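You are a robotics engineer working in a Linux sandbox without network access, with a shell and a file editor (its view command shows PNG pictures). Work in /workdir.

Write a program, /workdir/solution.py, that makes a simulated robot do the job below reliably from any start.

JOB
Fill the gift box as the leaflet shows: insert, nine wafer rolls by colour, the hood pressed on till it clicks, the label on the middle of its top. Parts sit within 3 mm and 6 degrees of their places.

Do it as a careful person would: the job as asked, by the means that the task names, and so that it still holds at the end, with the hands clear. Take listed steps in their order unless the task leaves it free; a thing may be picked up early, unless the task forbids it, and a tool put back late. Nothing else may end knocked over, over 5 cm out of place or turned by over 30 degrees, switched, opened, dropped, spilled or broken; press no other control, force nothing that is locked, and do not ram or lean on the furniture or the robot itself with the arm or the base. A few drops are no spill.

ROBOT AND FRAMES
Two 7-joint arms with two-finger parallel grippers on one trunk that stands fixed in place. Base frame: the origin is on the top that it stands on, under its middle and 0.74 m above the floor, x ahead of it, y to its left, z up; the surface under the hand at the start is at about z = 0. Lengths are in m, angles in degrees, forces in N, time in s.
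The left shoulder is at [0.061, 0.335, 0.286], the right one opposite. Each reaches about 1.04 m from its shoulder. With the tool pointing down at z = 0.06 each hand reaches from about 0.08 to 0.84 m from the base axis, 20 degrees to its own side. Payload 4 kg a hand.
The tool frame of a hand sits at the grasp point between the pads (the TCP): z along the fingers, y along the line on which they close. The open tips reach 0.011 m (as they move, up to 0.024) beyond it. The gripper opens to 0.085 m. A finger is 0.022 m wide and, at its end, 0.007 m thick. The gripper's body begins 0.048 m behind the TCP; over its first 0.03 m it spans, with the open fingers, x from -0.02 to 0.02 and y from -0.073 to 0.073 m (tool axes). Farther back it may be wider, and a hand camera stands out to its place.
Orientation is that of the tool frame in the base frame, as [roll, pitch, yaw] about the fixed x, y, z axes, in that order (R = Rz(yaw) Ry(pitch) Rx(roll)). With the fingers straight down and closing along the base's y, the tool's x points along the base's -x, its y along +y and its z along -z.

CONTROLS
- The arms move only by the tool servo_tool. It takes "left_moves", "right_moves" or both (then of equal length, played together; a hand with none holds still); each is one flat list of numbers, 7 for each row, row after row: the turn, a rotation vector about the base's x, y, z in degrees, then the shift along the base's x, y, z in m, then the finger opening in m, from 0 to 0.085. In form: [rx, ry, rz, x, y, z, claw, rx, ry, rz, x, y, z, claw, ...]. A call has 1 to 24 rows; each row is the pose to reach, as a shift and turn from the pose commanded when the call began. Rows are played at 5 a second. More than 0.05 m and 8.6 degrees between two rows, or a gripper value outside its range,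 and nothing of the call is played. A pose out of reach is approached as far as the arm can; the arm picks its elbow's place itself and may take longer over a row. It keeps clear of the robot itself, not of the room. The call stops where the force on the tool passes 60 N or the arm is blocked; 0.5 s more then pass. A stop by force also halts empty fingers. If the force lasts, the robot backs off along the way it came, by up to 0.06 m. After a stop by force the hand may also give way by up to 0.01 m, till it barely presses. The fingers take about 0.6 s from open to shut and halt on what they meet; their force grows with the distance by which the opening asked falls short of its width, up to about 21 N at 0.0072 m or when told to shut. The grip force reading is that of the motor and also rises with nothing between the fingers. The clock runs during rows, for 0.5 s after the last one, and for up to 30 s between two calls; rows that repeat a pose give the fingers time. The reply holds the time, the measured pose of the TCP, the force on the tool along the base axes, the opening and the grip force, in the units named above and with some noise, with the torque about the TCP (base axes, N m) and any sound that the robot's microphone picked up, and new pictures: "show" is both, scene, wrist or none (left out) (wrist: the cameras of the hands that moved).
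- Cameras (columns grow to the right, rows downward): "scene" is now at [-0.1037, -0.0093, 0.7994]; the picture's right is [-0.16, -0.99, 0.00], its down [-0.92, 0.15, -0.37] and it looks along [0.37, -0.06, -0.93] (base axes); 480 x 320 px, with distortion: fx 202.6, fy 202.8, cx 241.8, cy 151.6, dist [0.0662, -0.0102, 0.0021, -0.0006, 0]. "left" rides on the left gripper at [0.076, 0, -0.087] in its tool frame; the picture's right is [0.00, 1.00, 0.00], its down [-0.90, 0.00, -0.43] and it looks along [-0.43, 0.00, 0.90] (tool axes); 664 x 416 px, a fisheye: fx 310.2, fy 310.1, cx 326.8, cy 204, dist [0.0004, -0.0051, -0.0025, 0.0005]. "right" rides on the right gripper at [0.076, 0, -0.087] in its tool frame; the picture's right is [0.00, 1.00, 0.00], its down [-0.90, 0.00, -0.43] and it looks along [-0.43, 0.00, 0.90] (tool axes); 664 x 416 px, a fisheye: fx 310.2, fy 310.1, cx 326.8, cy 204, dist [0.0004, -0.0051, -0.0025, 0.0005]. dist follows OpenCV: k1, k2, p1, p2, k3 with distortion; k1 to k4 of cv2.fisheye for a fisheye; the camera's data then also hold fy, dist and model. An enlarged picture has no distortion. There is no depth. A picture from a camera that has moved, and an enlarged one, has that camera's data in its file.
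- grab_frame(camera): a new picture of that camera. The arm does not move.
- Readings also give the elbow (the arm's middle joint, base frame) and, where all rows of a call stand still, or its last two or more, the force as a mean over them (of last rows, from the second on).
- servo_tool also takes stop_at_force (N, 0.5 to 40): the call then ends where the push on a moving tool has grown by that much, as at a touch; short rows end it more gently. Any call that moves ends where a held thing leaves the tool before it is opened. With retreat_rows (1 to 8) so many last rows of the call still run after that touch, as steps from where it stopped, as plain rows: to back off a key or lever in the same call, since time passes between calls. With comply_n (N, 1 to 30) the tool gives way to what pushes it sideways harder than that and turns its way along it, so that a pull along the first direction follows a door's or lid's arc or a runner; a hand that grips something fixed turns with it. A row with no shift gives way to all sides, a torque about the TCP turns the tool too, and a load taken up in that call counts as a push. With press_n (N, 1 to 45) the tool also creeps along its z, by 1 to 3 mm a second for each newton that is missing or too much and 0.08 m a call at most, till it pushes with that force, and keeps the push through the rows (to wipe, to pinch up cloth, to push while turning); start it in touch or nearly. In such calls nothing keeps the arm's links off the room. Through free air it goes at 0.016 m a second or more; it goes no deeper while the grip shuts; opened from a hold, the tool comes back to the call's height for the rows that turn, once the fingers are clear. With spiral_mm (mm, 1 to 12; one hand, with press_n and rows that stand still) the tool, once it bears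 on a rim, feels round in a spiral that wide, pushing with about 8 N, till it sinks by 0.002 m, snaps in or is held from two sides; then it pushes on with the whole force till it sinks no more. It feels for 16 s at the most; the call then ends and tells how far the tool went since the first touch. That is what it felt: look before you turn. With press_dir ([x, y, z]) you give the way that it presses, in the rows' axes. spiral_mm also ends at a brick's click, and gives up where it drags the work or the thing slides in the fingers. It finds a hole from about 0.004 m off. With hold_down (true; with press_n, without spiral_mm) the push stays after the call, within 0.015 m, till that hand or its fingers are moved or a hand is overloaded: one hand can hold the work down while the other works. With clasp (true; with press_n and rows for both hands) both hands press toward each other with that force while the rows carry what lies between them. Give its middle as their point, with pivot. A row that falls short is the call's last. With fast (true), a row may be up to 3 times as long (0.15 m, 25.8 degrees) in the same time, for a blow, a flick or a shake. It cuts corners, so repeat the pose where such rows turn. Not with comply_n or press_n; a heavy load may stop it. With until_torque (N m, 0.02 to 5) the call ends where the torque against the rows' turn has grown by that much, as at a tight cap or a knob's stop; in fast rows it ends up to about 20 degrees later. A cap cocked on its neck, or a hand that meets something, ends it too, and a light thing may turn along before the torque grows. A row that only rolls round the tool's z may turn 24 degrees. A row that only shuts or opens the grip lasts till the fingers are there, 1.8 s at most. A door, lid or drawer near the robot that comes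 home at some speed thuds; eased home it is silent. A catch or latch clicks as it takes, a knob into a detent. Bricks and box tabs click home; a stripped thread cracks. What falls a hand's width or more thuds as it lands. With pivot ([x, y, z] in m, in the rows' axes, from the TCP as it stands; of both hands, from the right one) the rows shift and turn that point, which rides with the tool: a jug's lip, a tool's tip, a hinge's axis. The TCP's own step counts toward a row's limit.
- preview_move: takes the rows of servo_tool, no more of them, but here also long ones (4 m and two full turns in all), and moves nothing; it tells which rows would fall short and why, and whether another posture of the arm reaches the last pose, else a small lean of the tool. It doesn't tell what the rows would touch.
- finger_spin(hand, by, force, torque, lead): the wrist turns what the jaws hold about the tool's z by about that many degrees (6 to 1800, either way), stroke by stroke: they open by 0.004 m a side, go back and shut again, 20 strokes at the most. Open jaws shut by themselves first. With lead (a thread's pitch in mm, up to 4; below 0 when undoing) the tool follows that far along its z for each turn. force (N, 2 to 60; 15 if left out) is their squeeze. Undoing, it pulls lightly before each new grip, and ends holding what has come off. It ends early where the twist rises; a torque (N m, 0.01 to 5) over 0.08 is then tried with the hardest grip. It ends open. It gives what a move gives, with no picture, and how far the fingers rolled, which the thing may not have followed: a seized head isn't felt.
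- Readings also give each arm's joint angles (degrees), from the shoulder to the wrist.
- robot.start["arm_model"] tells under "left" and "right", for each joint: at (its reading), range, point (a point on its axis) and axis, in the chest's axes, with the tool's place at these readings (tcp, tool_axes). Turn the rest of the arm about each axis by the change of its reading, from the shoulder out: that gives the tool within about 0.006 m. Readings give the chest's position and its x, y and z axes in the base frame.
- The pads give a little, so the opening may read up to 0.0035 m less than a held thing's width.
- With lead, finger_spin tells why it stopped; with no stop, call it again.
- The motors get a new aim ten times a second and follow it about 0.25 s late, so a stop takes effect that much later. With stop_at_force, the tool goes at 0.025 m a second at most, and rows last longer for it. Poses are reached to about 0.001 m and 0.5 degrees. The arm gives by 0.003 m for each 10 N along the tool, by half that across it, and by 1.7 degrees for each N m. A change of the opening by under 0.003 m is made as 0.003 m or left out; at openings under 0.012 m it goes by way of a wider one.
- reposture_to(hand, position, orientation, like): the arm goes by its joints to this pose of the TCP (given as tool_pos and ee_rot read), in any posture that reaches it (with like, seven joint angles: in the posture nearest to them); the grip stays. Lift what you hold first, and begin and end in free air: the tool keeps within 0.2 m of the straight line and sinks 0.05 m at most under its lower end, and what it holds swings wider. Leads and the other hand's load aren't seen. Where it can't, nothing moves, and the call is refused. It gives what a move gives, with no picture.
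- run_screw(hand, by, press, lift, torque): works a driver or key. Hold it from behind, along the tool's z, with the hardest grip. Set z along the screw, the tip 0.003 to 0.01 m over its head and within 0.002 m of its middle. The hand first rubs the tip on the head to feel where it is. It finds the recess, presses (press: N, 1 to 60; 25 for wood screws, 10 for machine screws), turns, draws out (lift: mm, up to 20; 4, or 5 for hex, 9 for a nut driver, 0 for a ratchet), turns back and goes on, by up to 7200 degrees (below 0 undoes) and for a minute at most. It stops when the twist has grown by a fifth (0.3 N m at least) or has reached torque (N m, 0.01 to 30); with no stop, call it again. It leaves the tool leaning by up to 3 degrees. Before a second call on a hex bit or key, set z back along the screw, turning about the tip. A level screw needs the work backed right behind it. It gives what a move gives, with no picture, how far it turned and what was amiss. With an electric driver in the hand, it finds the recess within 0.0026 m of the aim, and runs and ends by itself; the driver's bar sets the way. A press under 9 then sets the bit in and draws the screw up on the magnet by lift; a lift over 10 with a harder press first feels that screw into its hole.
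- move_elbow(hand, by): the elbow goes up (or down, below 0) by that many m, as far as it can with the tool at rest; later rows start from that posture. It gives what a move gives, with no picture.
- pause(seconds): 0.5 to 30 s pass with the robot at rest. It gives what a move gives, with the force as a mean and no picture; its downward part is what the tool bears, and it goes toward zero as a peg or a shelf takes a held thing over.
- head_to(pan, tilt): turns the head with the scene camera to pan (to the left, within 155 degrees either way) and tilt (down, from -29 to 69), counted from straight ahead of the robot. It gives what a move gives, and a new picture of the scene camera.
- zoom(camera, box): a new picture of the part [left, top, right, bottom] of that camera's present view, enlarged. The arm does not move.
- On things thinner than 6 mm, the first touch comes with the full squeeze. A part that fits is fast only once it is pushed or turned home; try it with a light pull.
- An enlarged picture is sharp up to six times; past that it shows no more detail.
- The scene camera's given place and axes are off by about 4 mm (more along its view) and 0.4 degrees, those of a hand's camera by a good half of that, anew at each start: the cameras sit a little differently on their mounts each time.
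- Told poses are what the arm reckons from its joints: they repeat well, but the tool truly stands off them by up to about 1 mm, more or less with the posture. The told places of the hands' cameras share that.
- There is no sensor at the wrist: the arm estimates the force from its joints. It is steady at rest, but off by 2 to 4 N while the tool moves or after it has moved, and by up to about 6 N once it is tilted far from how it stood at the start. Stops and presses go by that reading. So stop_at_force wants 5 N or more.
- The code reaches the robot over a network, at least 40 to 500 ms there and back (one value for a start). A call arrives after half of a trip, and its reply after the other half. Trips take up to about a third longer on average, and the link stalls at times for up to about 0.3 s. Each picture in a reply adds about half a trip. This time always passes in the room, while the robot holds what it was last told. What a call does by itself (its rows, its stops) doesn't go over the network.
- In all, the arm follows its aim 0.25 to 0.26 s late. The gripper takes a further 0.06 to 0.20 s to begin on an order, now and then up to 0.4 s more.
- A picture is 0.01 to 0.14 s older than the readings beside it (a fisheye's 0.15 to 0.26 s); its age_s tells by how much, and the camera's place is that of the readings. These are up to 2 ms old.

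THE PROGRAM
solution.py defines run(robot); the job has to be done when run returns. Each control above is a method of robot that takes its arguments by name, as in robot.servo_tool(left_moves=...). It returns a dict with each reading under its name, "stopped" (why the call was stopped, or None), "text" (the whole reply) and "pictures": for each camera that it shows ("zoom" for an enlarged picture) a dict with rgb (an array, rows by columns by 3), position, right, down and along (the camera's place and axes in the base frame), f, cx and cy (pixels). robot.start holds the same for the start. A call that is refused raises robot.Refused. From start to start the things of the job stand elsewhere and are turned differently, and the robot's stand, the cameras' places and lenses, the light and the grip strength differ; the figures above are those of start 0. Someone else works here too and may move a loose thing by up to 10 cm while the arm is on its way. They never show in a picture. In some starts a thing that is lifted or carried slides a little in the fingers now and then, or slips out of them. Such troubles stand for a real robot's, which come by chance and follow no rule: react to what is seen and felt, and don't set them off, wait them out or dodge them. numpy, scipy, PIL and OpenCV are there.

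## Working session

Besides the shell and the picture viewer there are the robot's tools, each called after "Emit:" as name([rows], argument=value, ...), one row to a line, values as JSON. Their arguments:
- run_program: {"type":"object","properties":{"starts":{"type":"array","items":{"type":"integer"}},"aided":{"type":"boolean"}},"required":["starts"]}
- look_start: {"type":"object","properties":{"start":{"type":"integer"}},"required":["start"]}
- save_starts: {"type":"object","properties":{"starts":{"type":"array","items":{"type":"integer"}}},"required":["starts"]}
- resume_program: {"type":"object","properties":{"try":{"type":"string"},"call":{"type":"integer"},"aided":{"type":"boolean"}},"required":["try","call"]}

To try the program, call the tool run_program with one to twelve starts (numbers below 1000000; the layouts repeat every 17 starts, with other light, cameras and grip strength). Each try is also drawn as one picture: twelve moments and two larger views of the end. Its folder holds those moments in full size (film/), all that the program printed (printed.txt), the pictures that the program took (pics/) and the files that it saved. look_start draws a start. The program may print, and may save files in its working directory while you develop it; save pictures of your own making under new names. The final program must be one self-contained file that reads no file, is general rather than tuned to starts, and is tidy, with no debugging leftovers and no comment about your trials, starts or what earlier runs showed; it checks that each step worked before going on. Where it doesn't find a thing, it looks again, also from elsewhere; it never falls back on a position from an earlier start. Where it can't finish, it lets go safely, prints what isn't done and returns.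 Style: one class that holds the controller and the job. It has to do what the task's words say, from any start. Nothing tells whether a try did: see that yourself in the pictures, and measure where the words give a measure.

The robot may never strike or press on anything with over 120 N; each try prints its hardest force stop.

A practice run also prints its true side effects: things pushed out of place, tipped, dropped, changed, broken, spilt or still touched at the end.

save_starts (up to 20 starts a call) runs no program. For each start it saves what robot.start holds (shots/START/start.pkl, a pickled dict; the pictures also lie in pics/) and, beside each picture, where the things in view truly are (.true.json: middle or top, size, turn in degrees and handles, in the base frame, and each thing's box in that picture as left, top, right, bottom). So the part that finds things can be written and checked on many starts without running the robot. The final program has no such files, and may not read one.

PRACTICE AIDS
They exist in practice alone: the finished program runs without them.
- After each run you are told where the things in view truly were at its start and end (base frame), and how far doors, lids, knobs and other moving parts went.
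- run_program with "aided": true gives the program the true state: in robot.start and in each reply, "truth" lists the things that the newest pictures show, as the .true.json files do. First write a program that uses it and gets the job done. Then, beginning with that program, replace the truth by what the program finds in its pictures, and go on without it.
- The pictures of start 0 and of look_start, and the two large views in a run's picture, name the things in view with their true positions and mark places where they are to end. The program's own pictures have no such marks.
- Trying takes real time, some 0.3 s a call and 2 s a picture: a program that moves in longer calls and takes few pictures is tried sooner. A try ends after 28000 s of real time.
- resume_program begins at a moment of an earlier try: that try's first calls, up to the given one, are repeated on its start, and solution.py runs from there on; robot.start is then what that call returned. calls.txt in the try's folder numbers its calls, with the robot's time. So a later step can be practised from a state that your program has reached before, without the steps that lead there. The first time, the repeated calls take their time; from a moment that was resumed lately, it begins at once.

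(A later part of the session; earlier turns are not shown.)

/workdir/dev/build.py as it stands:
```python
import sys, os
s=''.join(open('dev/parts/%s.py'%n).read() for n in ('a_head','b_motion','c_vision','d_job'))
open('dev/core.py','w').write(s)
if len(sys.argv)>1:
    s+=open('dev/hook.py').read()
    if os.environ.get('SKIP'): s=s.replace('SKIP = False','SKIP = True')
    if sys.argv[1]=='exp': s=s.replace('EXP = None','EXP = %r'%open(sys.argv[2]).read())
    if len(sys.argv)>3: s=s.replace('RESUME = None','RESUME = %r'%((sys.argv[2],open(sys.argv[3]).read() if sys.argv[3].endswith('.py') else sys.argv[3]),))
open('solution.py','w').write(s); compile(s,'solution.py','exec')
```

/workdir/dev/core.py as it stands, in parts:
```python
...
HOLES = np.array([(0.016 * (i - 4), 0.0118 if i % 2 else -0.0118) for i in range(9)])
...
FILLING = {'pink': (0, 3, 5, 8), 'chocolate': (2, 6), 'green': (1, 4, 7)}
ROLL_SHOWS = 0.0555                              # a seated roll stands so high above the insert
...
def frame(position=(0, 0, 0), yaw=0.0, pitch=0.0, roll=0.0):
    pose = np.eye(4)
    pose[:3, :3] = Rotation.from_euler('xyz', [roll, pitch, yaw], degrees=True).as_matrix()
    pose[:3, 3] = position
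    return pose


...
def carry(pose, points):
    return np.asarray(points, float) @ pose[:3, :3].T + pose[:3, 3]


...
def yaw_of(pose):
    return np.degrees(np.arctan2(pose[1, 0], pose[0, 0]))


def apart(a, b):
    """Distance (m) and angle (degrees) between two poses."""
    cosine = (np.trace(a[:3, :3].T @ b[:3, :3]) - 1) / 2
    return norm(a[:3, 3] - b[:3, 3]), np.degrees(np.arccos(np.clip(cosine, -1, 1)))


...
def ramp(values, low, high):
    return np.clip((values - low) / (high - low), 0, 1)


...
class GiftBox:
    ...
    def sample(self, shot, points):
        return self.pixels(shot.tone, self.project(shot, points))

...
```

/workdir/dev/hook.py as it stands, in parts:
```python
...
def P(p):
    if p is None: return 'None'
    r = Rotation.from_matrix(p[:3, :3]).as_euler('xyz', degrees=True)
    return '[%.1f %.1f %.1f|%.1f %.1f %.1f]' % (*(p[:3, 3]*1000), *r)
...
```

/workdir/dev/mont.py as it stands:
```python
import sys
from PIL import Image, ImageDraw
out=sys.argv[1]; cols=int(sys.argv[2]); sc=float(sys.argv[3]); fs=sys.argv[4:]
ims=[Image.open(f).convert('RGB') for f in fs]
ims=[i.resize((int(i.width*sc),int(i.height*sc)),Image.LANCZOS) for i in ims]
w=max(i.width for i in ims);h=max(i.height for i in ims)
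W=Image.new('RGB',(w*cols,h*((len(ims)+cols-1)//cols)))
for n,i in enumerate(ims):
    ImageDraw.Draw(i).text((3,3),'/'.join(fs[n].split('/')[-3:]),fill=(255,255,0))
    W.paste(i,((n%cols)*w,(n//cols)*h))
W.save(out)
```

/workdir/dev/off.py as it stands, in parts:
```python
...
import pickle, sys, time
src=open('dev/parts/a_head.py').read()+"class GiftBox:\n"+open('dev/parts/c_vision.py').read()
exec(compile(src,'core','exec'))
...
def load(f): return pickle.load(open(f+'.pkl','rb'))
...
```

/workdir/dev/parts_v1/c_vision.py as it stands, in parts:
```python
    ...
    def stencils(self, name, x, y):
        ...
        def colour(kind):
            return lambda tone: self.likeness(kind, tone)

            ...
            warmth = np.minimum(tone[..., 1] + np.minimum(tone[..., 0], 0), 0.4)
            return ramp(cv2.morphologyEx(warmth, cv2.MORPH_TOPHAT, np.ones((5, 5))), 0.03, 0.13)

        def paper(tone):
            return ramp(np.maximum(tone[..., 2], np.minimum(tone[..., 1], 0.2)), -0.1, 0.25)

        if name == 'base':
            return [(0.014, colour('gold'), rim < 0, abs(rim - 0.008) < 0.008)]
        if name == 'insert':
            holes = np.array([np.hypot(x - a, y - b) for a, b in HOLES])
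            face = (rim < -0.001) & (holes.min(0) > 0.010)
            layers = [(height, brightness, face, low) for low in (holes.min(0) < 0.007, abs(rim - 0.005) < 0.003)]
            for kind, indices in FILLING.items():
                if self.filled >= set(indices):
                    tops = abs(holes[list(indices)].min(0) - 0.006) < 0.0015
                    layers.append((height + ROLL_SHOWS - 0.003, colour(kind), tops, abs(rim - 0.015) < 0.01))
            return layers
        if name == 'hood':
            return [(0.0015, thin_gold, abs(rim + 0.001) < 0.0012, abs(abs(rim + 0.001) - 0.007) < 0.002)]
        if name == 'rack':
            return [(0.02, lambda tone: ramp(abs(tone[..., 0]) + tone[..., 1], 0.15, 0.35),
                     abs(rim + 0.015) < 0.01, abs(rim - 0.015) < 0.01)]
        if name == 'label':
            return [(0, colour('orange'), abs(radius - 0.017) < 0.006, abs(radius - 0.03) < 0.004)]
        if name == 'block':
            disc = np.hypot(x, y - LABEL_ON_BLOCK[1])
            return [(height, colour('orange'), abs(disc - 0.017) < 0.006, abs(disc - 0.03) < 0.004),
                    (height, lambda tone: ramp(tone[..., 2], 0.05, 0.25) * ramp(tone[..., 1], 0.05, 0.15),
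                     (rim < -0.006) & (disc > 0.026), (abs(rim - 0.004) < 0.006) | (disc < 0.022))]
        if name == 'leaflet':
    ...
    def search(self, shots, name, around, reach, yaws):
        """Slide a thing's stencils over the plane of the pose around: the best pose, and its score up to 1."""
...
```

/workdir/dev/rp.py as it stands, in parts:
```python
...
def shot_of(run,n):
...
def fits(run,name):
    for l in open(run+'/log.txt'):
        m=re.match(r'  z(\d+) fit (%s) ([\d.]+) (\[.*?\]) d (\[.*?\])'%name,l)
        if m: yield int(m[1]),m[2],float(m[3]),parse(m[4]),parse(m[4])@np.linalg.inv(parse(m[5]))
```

View /tmp/m.png

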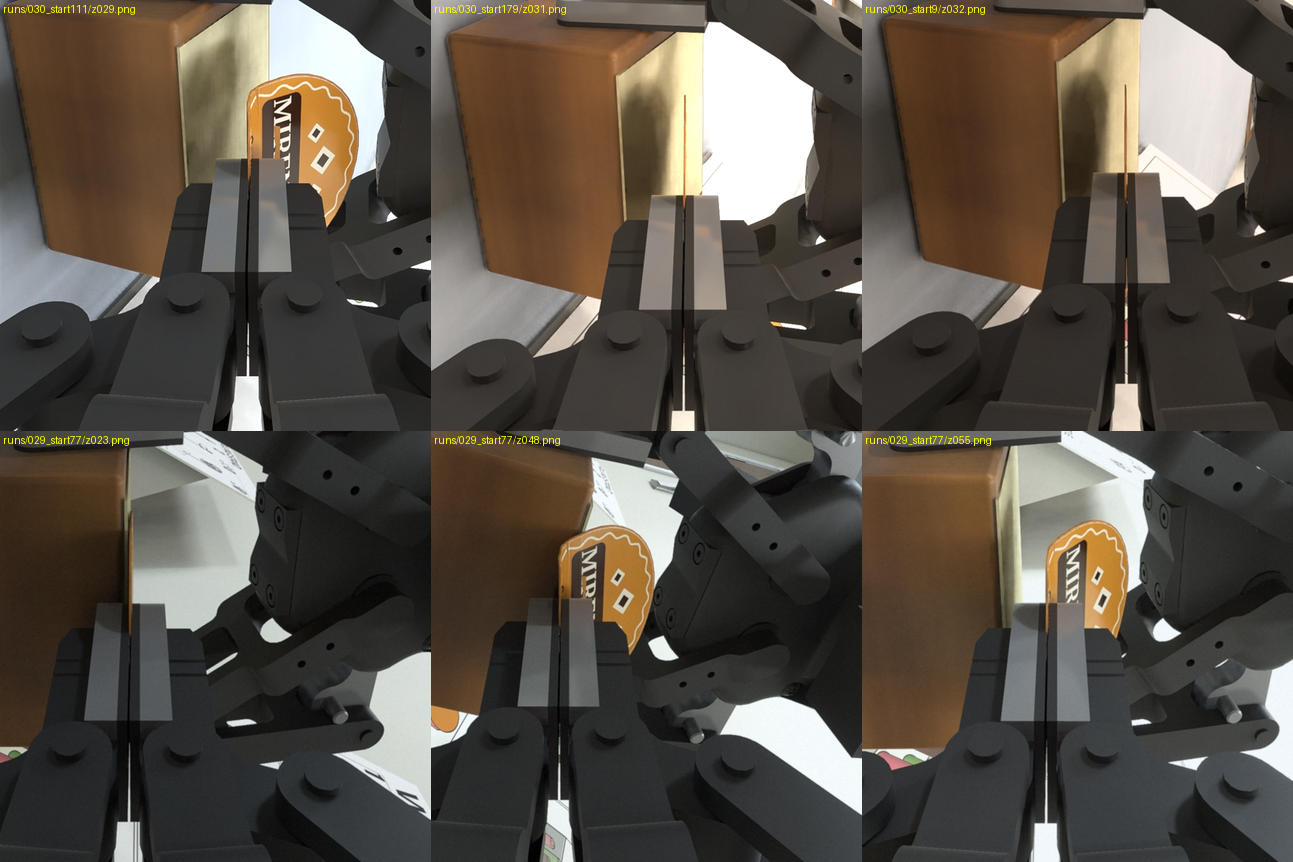

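```bash
cd /workdir; python dev/mont.py /tmp/m.png 2 1.0 runs/019_start9/z293.png runs/019_start16/z322.png; python -c "
from PIL import Image; print(Image.open('/tmp/m.png').size)"
```

```text
(960, 320)
```

View /tmp/m.png

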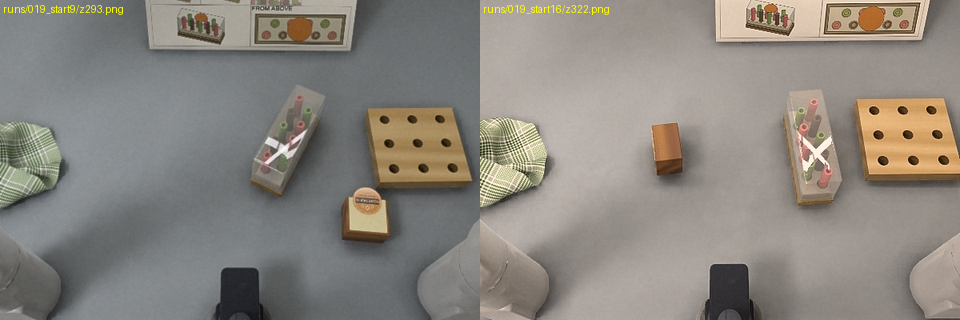

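```bash
cd /workdir; python dev/build.py >/dev/null; cat > dev/t1.py <<'E'
exec(open('dev/rp.py').read())
for run,n in (('runs/019_start9',293),('runs/019_start16',322)):
    g,s=shot_of(run,n); p=g.at['insert']; print(run,P(p),P(g.at['base']))
    for kind,idx in FILLING.items():
        for z in (0.05,0.07,0.083):
            print(kind,z,np.round(np.array([g.sample(s,carry(p,[(*HOLES[i],z)]))[0] for i in idx]),2).tolist())
    print('face',np.round(g.sample(s,carry(p,[(x,y,0.092) for x in (-.075,0.075) for y in (-.02,.02)])),2).tolist())
E
python dev/t1.py
```

```text
runs/019_start9 [311.4 -85.4 4.9|0.0 0.0 151.9] [311.7 -85.0 0.9|0.0 0.0 152.2]
pink 0.05 [[0.20000000298023224, 0.05000000074505806, -0.10999999940395355], [0.27000001072883606, 0.03999999910593033, -0.14000000059604645], [0.3199999928474426, 0.05999999865889549, -0.20000000298023224], [0.10000000149011612, 0.009999999776482582, 0.5899999737739563]]
pink 0.07 [[0.3100000023841858, 0.07000000029802322, 0.03999999910593033], [0.4099999964237213, 0.05000000074505806, 0.10000000149011612], [0.10000000149011612, 0.009999999776482582, 0.6800000071525574], [0.23999999463558197, 0.019999999552965164, 0.3199999928474426]]
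pink 0.083 [[0.27000001072883606, 0.05999999865889549, 0.05000000074505806], [0.3799999952316284, 0.05999999865889549, -0.03999999910593033], [0.20000000298023224, 0.029999999329447746, 0.2800000011920929], [0.3700000047683716, 0.05999999865889549, -0.10000000149011612]]
chocolate 0.05 [[0.07999999821186066, 0.09000000357627869, -0.23000000417232513], [0.07000000029802322, 0.029999999329447746, 0.1899999976158142]]
chocolate 0.07 [[0.11999999731779099, 0.07000000029802322, -0.1599999964237213], [0.05000000074505806, 0.019999999552965164, 0.5799999833106995]]
chocolate 0.083 [[0.15000000596046448, 0.07999999821186066, -0.10999999940395355], [0.10000000149011612, 0.09000000357627869, -0.20000000298023224]]
green 0.05 [[-0.019999999552965164, 0.2199999988079071, -0.20000000298023224], [0.05000000074505806, 0.12999999523162842, -0.27000001072883606], [-0.05000000074505806, 0.23999999463558197, -0.15000000596046448]]
green 0.07 [[-0.07000000029802322, 0.3199999928474426, 0.019999999552965164], [-0.019999999552965164, 0.25999999046325684, -0.11999999731779099], [-0.019999999552965164, 0.12999999523162842, 0.38999998569488525]]
green 0.083 [[-0.05999999865889549, 0.28999999165534973, -0.019999999552965164], [-0.05000000074505806, 0.2800000011920929, 0.05999999865889549], [0.009999999776482582, 0.05999999865889549, 0.5600000023841858]]
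face [[0.05000000074505806, 0.07000000029802322, 0.1599999964237213], [0.05999999865889549, 0.07999999821186066, 0.14000000059604645], [0.17000000178813934, 0.05999999865889549, 0.0], [-0.03999999910593033, 0.25999999046325684, -0.1899999976158142]]
runs/019_start16 [289.2 -140.8 5.0|0.0 0.0 4.6] [288.2 -141.0 1.0|0.0 0.0 4.5]
pink 0.05 [[0.20999999344348907, 0.07999999821186066, -0.38999998569488525], [0.1599999964237213, 0.05000000074505806, -0.05000000074505806], [0.17000000178813934, 0.05000000074505806, -0.019999999552965164], [0.05999999865889549, 0.10999999940395355, 0.009999999776482582]]
pink 0.07 [[0.1599999964237213, 0.07999999821186066, -0.07000000029802322], [0.11999999731779099, 0.03999999910593033, 0.3199999928474426], [0.11999999731779099, 0.05000000074505806, 0.20000000298023224], [0.07999999821186066, 0.07000000029802322, 0.05000000074505806]]
pink 0.083 [[0.1899999976158142, 0.07000000029802322, -0.11999999731779099], [0.23000000417232513, 0.05999999865889549, 0.05999999865889549], [0.27000001072883606, 0.10000000149011612, -0.14000000059604645], [0.10999999940395355, 0.05999999865889549, 0.05000000074505806]]
chocolate 0.05 [[-0.03999999910593033, 0.20999999344348907, -0.07999999821186066], [0.1599999964237213, 0.07999999821186066, -0.14000000059604645]]
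chocolate 0.07 [[0.05999999865889549, 0.07000000029802322, -0.09000000357627869], [0.07000000029802322, 0.05999999865889549, -0.03999999910593033]]
chocolate 0.083 [[0.009999999776482582, 0.009999999776482582, 0.44999998807907104], [0.14000000059604645, 0.07000000029802322, -0.17000000178813934]]
green 0.05 [[0.009999999776482582, 0.12999999523162842, -0.11999999731779099], [0.009999999776482582, 0.019999999552965164, 0.4399999976158142], [0.029999999329447746, 0.09000000357627869, 0.07999999821186066]]
green 0.07 [[0.009999999776482582, 0.03999999910593033, 0.4099999964237213], [0.07000000029802322, 0.10000000149011612, -0.05000000074505806], [0.029999999329447746, 0.11999999731779099, 0.20999999344348907]]
green 0.083 [[0.009999999776482582, 0.019999999552965164, 0.44999998807907104], [0.05999999865889549, 0.10999999940395355, -0.1599999964237213], [0.019999999552965164, 0.15000000596046448, 0.11999999731779099]]
face [[0.36000001430511475, 0.05000000074505806, -0.1899999976158142], [0.019999999552965164, 0.12999999523162842, -0.09000000357627869], [0.05000000074505806, 0.07000000029802322, 0.07999999821186066], [0.03999999910593033, 0.029999999329447746, 0.029999999329447746]]
```

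```bash
cd /workdir; python - <<'E'
import re
p='dev/parts/c_vision.py'; s=open(p).read()
old=s[s.index("        if name == 'insert':\n            holes = np.array([np.hypot"):s.index("        if name == 'hood':\n            return [(0.0015, thin_gold")]
new='''        if name == 'insert':
            holes = np.array([np.hypot(x - a, y - b) for a, b in HOLES])
            if len(self.filled) == len(HOLES):
                pink, green = (holes[list(FILLING[kind])].min(0) < 0.006 for kind in ('pink', 'green'))
                return [(height + up, lambda tone: ramp(tone[..., 0] - tone[..., 1], -0.12, 0.12), pink, green)
                        for up in (0.03, 0.04, 0.05)]
            face = (rim < -0.001) & (holes.min(0) > 0.010)
            layers = [(height, brightness, face, low) for low in (holes.min(0) < 0.007, abs(rim - 0.005) < 0.003)]
            for kind, indices in FILLING.items():
                if self.filled & set(indices):
                    tops = holes[list(self.filled & set(indices))].min(0) < 0.007
                    layers.append((height + ROLL_SHOWS - 0.01, colour(kind), tops, abs(rim - 0.015) < 0.01))
            return layers
'''
s=s.replace(old,new); open(p,'w').write(s)
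E
python dev/build.py >/dev/null; cat > dev/t1.py <<'E'
exec(open('dev/rp.py').read())
for run,n in (('runs/019_start9',293),('runs/019_start16',322)):
    g,s=shot_of(run,n); p=g.at['insert']
    q,sc=g.search([s],'insert',frame((0.31,0,.004)),(0.23,0.5),range(0,360,3)); print(run,P(p),P(q),round(sc,2))
    q,sc=g.search([s],'insert',frame((0.31,-np.sign(p[1,3])*.25,.004)),(0.23,0.25),range(0,360,3)); print('   false',P(q),round(sc,2))
for run in ('runs/019_start9','runs/019_start16'):
    last=-1
    for n,name,sh,pose,pri in fits(run,'insert'):
        g,s=shot_of(run,n)
        if len(g.filled)==last and len(g.filled)<9: continue
        last=len(g.filled)
        if 'insert' not in g.at: continue
        q,sc=g.search([s],'insert',frame((*pose[:2,3]+(.01,-.01),.004),yaw_of(pose)+30),0.05,range(-180,180,3))
        print(n,len(g.filled),'score %.2f'%sc,'err %.1f mm %.1f deg'%(apart(q,pose)[0]*1000,apart(q,pose)[1]))
E
python dev/t1.py
```

```text
runs/019_start9 [311.4 -85.4 4.9|0.0 0.0 151.9] [307.0 -79.5 4.0|0.0 0.0 153.0] 0.97
   false [533.5 68.5 4.0|0.0 0.0 -141.0] 0.42
runs/019_start16 [289.2 -140.8 5.0|0.0 0.0 4.6] [290.5 -150.0 4.0|0.0 0.0 6.0] 0.94
   false [265.0 82.0 4.0|0.0 0.0 -138.0] 0.32
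41 0 score 0.74 err 4.7 mm 0.0 deg
92 1 score 0.49 err 21.7 mm 177.0 deg
111 2 score 0.60 err 0.8 mm 0.0 deg
130 3 score 0.64 err 1.1 mm 0.0 deg
153 4 score 0.65 err 0.7 mm 0.0 deg
172 5 score 0.67 err 0.9 mm 0.0 deg
195 6 score 0.71 err 0.8 mm 0.0 deg
214 7 score 0.58 err 0.9 mm 0.0 deg
233 8 score 0.50 err 1.0 mm 0.0 deg
256 9 score 1.00 err 2.1 mm 3.0 deg
259 9 score 0.82 err 1.1 mm 3.0 deg
43 0 score 0.75 err 4.1 mm 0.0 deg
104 1 score 0.63 err 2.2 mm 0.0 deg
123 2 score 0.83 err 1.2 mm 0.0 deg
142 3 score 0.40 err 0.9 mm 0.0 deg
165 4 score 0.65 err 1.0 mm 0.0 deg
184 5 score 0.66 err 1.0 mm 0.0 deg
207 6 score 0.64 err 1.5 mm 0.0 deg
226 7 score 0.74 err 1.0 mm 0.0 deg
245 8 score 0.58 err 1.6 mm 0.0 deg
268 9 score 1.00 err 2.3 mm 3.0 deg
271 9 score 0.90 err 2.6 mm 0.0 deg
277 9 score 1.00 err 2.4 mm 3.0 deg
280 9 score 0.92 err 1.5 mm 0.0 deg
286 9 score 1.00 err 2.4 mm 3.0 deg
289 9 score 0.92 err 1.2 mm 0.0 deg
```

```bash
cd /workdir; for s in 0 9 14; do echo == $s; awk '/still pressing/{f=1} {b[NR]=$0} f&&!d{for(i=NR-9;i<NR;i++)print b[i]; d=1} f' runs/032_start$s/log.txt | grep -E "^  T|fit" | head -11 | cut -c1-170; done; python - <<'E'
import pickle,glob
d=pickle.load(open(sorted(glob.glob('/workdir/runs/032_start14/z*.pkl'))[-1],'rb'))
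for t in d['truth']:
    if 'label' in t['name'] or 'hood' in t['name']: print({k:v for k,v in t.items()})
E
```

```text
== 0
  z177 fit label 0.98 [246.3 -2.8 107.1|-0.0 19.6 -139.0] d [-2.2 0.1 -1.7|0.0 0.0 -0.0] 
  z177 fit insert 0.91 [247.0 -3.1 4.0|0.0 0.0 115.7] d [-0.0 -0.0 0.0|0.0 0.0 0.0] 
  T  label [244, -5, 107] yaw 128.0 tilt 21 z [98, 115] |  hood [246, -3, 53] yaw 116.0 tilt 0 z [10, 96] | block [410, 96, 23] yaw -104.0 tilt 0 z [0, 46]
  T  label [244, -4, 106] yaw 128.0 tilt 25 z [96, 117] |  hood [246, -3, 53] yaw 116.0 tilt 0 z [10, 96] | block [410, 96, 23] yaw -104.0 tilt 0 z [0, 46]
  T  label [244, -3, 109] yaw 128.0 tilt 55 z [96, 123] |  hood [246, -3, 53] yaw 116.0 tilt 0 z [10, 96] | block [410, 96, 23] yaw -104.0 tilt 0 z [0, 46]
  T  label [246, -2, 107] yaw 128.0 tilt 33 z [96, 118] |  hood [246, -3, 53] yaw 116.0 tilt 0 z [10, 96] | block [410, 96, 23] yaw -104.0 tilt 0 z [0, 46]
  T  label [248, -1, 97] yaw 128.0 tilt 3 z [96, 98] |  hood [246, -3, 53] yaw 116.0 tilt 0 z [10, 96] | block [410, 96, 23] yaw -104.0 tilt 0 z [0, 46]
  T  label [248, -1, 97] yaw 128.0 tilt 3 z [96, 98] |  hood [246, -3, 53] yaw 116.0 tilt 0 z [10, 96] | block [410, 96, 23] yaw -104.0 tilt 0 z [0, 46]
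  T  label [248, -1, 96] yaw 128.0 tilt 0 z [96, 97] |  hood [246, -3, 53] yaw 116.0 tilt 0 z [10, 96] | block [410, 96, 23] yaw -104.0 tilt 0 z [0, 46]
  T  label [248, -1, 96] yaw 128.0 tilt 0 z [96, 97] |  hood [246, -3, 53] yaw 116.0 tilt 0 z [10, 96] | block [410, 96, 23] yaw -104.0 tilt 0 z [0, 46]
  z194 fit label 1.00 [247.9 -1.0 96.8|0.0 0.0 -138.9] d [1.3 -0.7 0.9|0.0 0.0 -0.0] 
== 9
  z172 fit label 0.98 [311.8 -87.2 108.1|-0.1 20.0 -118.1] d [-2.0 0.1 -1.1|-0.0 0.0 -0.0] 
  z172 fit insert 0.96 [312.7 -86.4 4.2|0.0 0.0 152.6] d [0.1 -0.5 -0.2|0.0 0.0 -0.0] 
  T  label [311, -88, 107] yaw 153.0 tilt 21 z [98, 116] |  hood [312, -85, 53] yaw 152.0 tilt 0 z [10, 96] | block [474, 11, 23] yaw -100.0 tilt 0 z [0, 46]
  T  label [311, -88, 106] yaw 153.0 tilt 25 z [96, 116] |  hood [312, -85, 53] yaw 152.0 tilt 0 z [10, 96] | block [474, 11, 23] yaw -100.0 tilt 0 z [0, 46]
  T  label [312, -87, 106] yaw 153.0 tilt 55 z [96, 115] |  hood [312, -85, 53] yaw 152.0 tilt 0 z [10, 96] | block [474, 11, 23] yaw -100.0 tilt 0 z [0, 46]
  T  label [312, -87, 107] yaw 153.0 tilt 32 z [95, 118] |  hood [312, -85, 53] yaw 152.0 tilt 0 z [10, 96] | block [474, 11, 23] yaw -100.0 tilt 0 z [0, 46]
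  T  label [313, -83, 96] yaw 153.0 tilt 0 z [96, 97] |  hood [312, -85, 53] yaw 152.0 tilt 0 z [10, 96] | block [474, 11, 23] yaw -100.0 tilt 0 z [0, 46]
  T  label [313, -83, 96] yaw 153.0 tilt 0 z [96, 97] |  hood [312, -85, 53] yaw 152.0 tilt 0 z [10, 96] | block [474, 11, 23] yaw -100.0 tilt 0 z [0, 46]
  T  label [313, -84, 96] yaw 153.0 tilt 0 z [96, 97] |  hood [312, -85, 53] yaw 152.0 tilt 0 z [10, 96] | block [474, 11, 23] yaw -100.0 tilt 0 z [0, 46]
  T  label [313, -84, 96] yaw 153.0 tilt 0 z [96, 97] |  hood [312, -85, 53] yaw 152.0 tilt 0 z [10, 96] | block [474, 11, 23] yaw -100.0 tilt 0 z [0, 46]
  z189 fit label 1.00 [313.2 -84.8 97.1|0.0 0.0 -117.7] d [-0.2 1.3 0.9|0.0 0.0 0.0] 
== 14
  z163 fit label 0.82 [319.2 39.2 108.6|-0.0 19.9 -97.9] d [-0.7 0.2 -0.3|-0.0 0.0 -0.0] 
  z163 fit insert 0.93 [318.6 40.3 3.9|0.0 0.0 -8.7] d [-0.1 0.2 -0.2|0.0 0.0 0.0] 
  T  label [320, 40, 105] yaw 170.0 tilt 21 z [96, 114] |  hood [319, 42, 53] yaw -8.0 tilt 0 z [10, 96] | block [460, 47, 23] yaw -91.0 tilt 0 z [0, 46]
  T  label [320, 40, 105] yaw 170.0 tilt 21 z [96, 114] |  hood [319, 42, 53] yaw -8.0 tilt 0 z [10, 96] | block [460, 47, 23] yaw -91.0 tilt 0 z [0, 46]
  T  label [320, 41, 105] yaw 170.0 tilt 46 z [96, 114] |  hood [319, 43, 53] yaw -8.0 tilt 0 z [10, 96] | block [460, 47, 23] yaw -91.0 tilt 0 z [0, 46]
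  T  label [320, 41, 106] yaw 170.0 tilt 33 z [96, 117] |  hood [320, 43, 53] yaw -8.0 tilt 0 z [10, 96] | block [460, 47, 23] yaw -91.0 tilt 0 z [0, 46]
  T  label [321, 45, 97] yaw 170.0 tilt 1 z [96, 97] |  hood [320, 43, 53] yaw -8.0 tilt 0 z [10, 96] | block [460, 47, 23] yaw -91.0 tilt 0 z [0, 46]
  T  label [321, 45, 97] yaw 170.0 tilt 1 z [96, 97] |  hood [320, 43, 53] yaw -8.0 tilt 0 z [10, 96] | block [460, 47, 23] yaw -91.0 tilt 0 z [0, 46]
  T  label [321, 44, 96] yaw 170.0 tilt 0 z [96, 97] |  hood [320, 42, 53] yaw -8.0 tilt 0 z [10, 96] | block [460, 47, 23] yaw -91.0 tilt 0 z [0, 46]
  T  label [321, 44, 96] yaw 170.0 tilt 0 z [96, 97] |  hood [320, 42, 53] yaw -8.0 tilt 0 z [10, 96] | block [460, 47, 23] yaw -91.0 tilt 0 z [0, 46]
  z180 fit label 1.00 [319.9 42.9 96.4|0.0 0.0 -98.6] d [-0.4 1.4 0.5|0.0 0.0 0.0] 
{'name': 'gift label', 'centre': [0.322, 0.045, 0.096], 'size': [0.048, 0.048, 0.0], 'yaw': 170.0, 'tilt': 0, 'foot_top_z': [0.096, 0.097]}
{'name': 'clear hood', 'centre': [0.321, 0.043, 0.053], 'size': [0.173, 0.06, 0.086], 'yaw': -8.0, 'tilt': 0, 'foot_top_z': [0.01, 0.096]}
{'name': 'label block', 'centre': [0.46, 0.047, 0.023], 'size': [0.07, 0.06, 0.046], 'yaw': -91.0, 'tilt': 0, 'foot_top_z': [0.0, 0.046]}
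```

```bash
cd /workdir; python dev/mont.py /tmp/m.png 3 0.8 runs/032_start14/f163_label.jpg runs/032_start14/f180_label.jpg $(ls runs/032_start9/f*_label.jpg | tail -1); python -c "
from PIL import Image; print(Image.open('/tmp/m.png').size)"
```

```text
(2388, 796)
```

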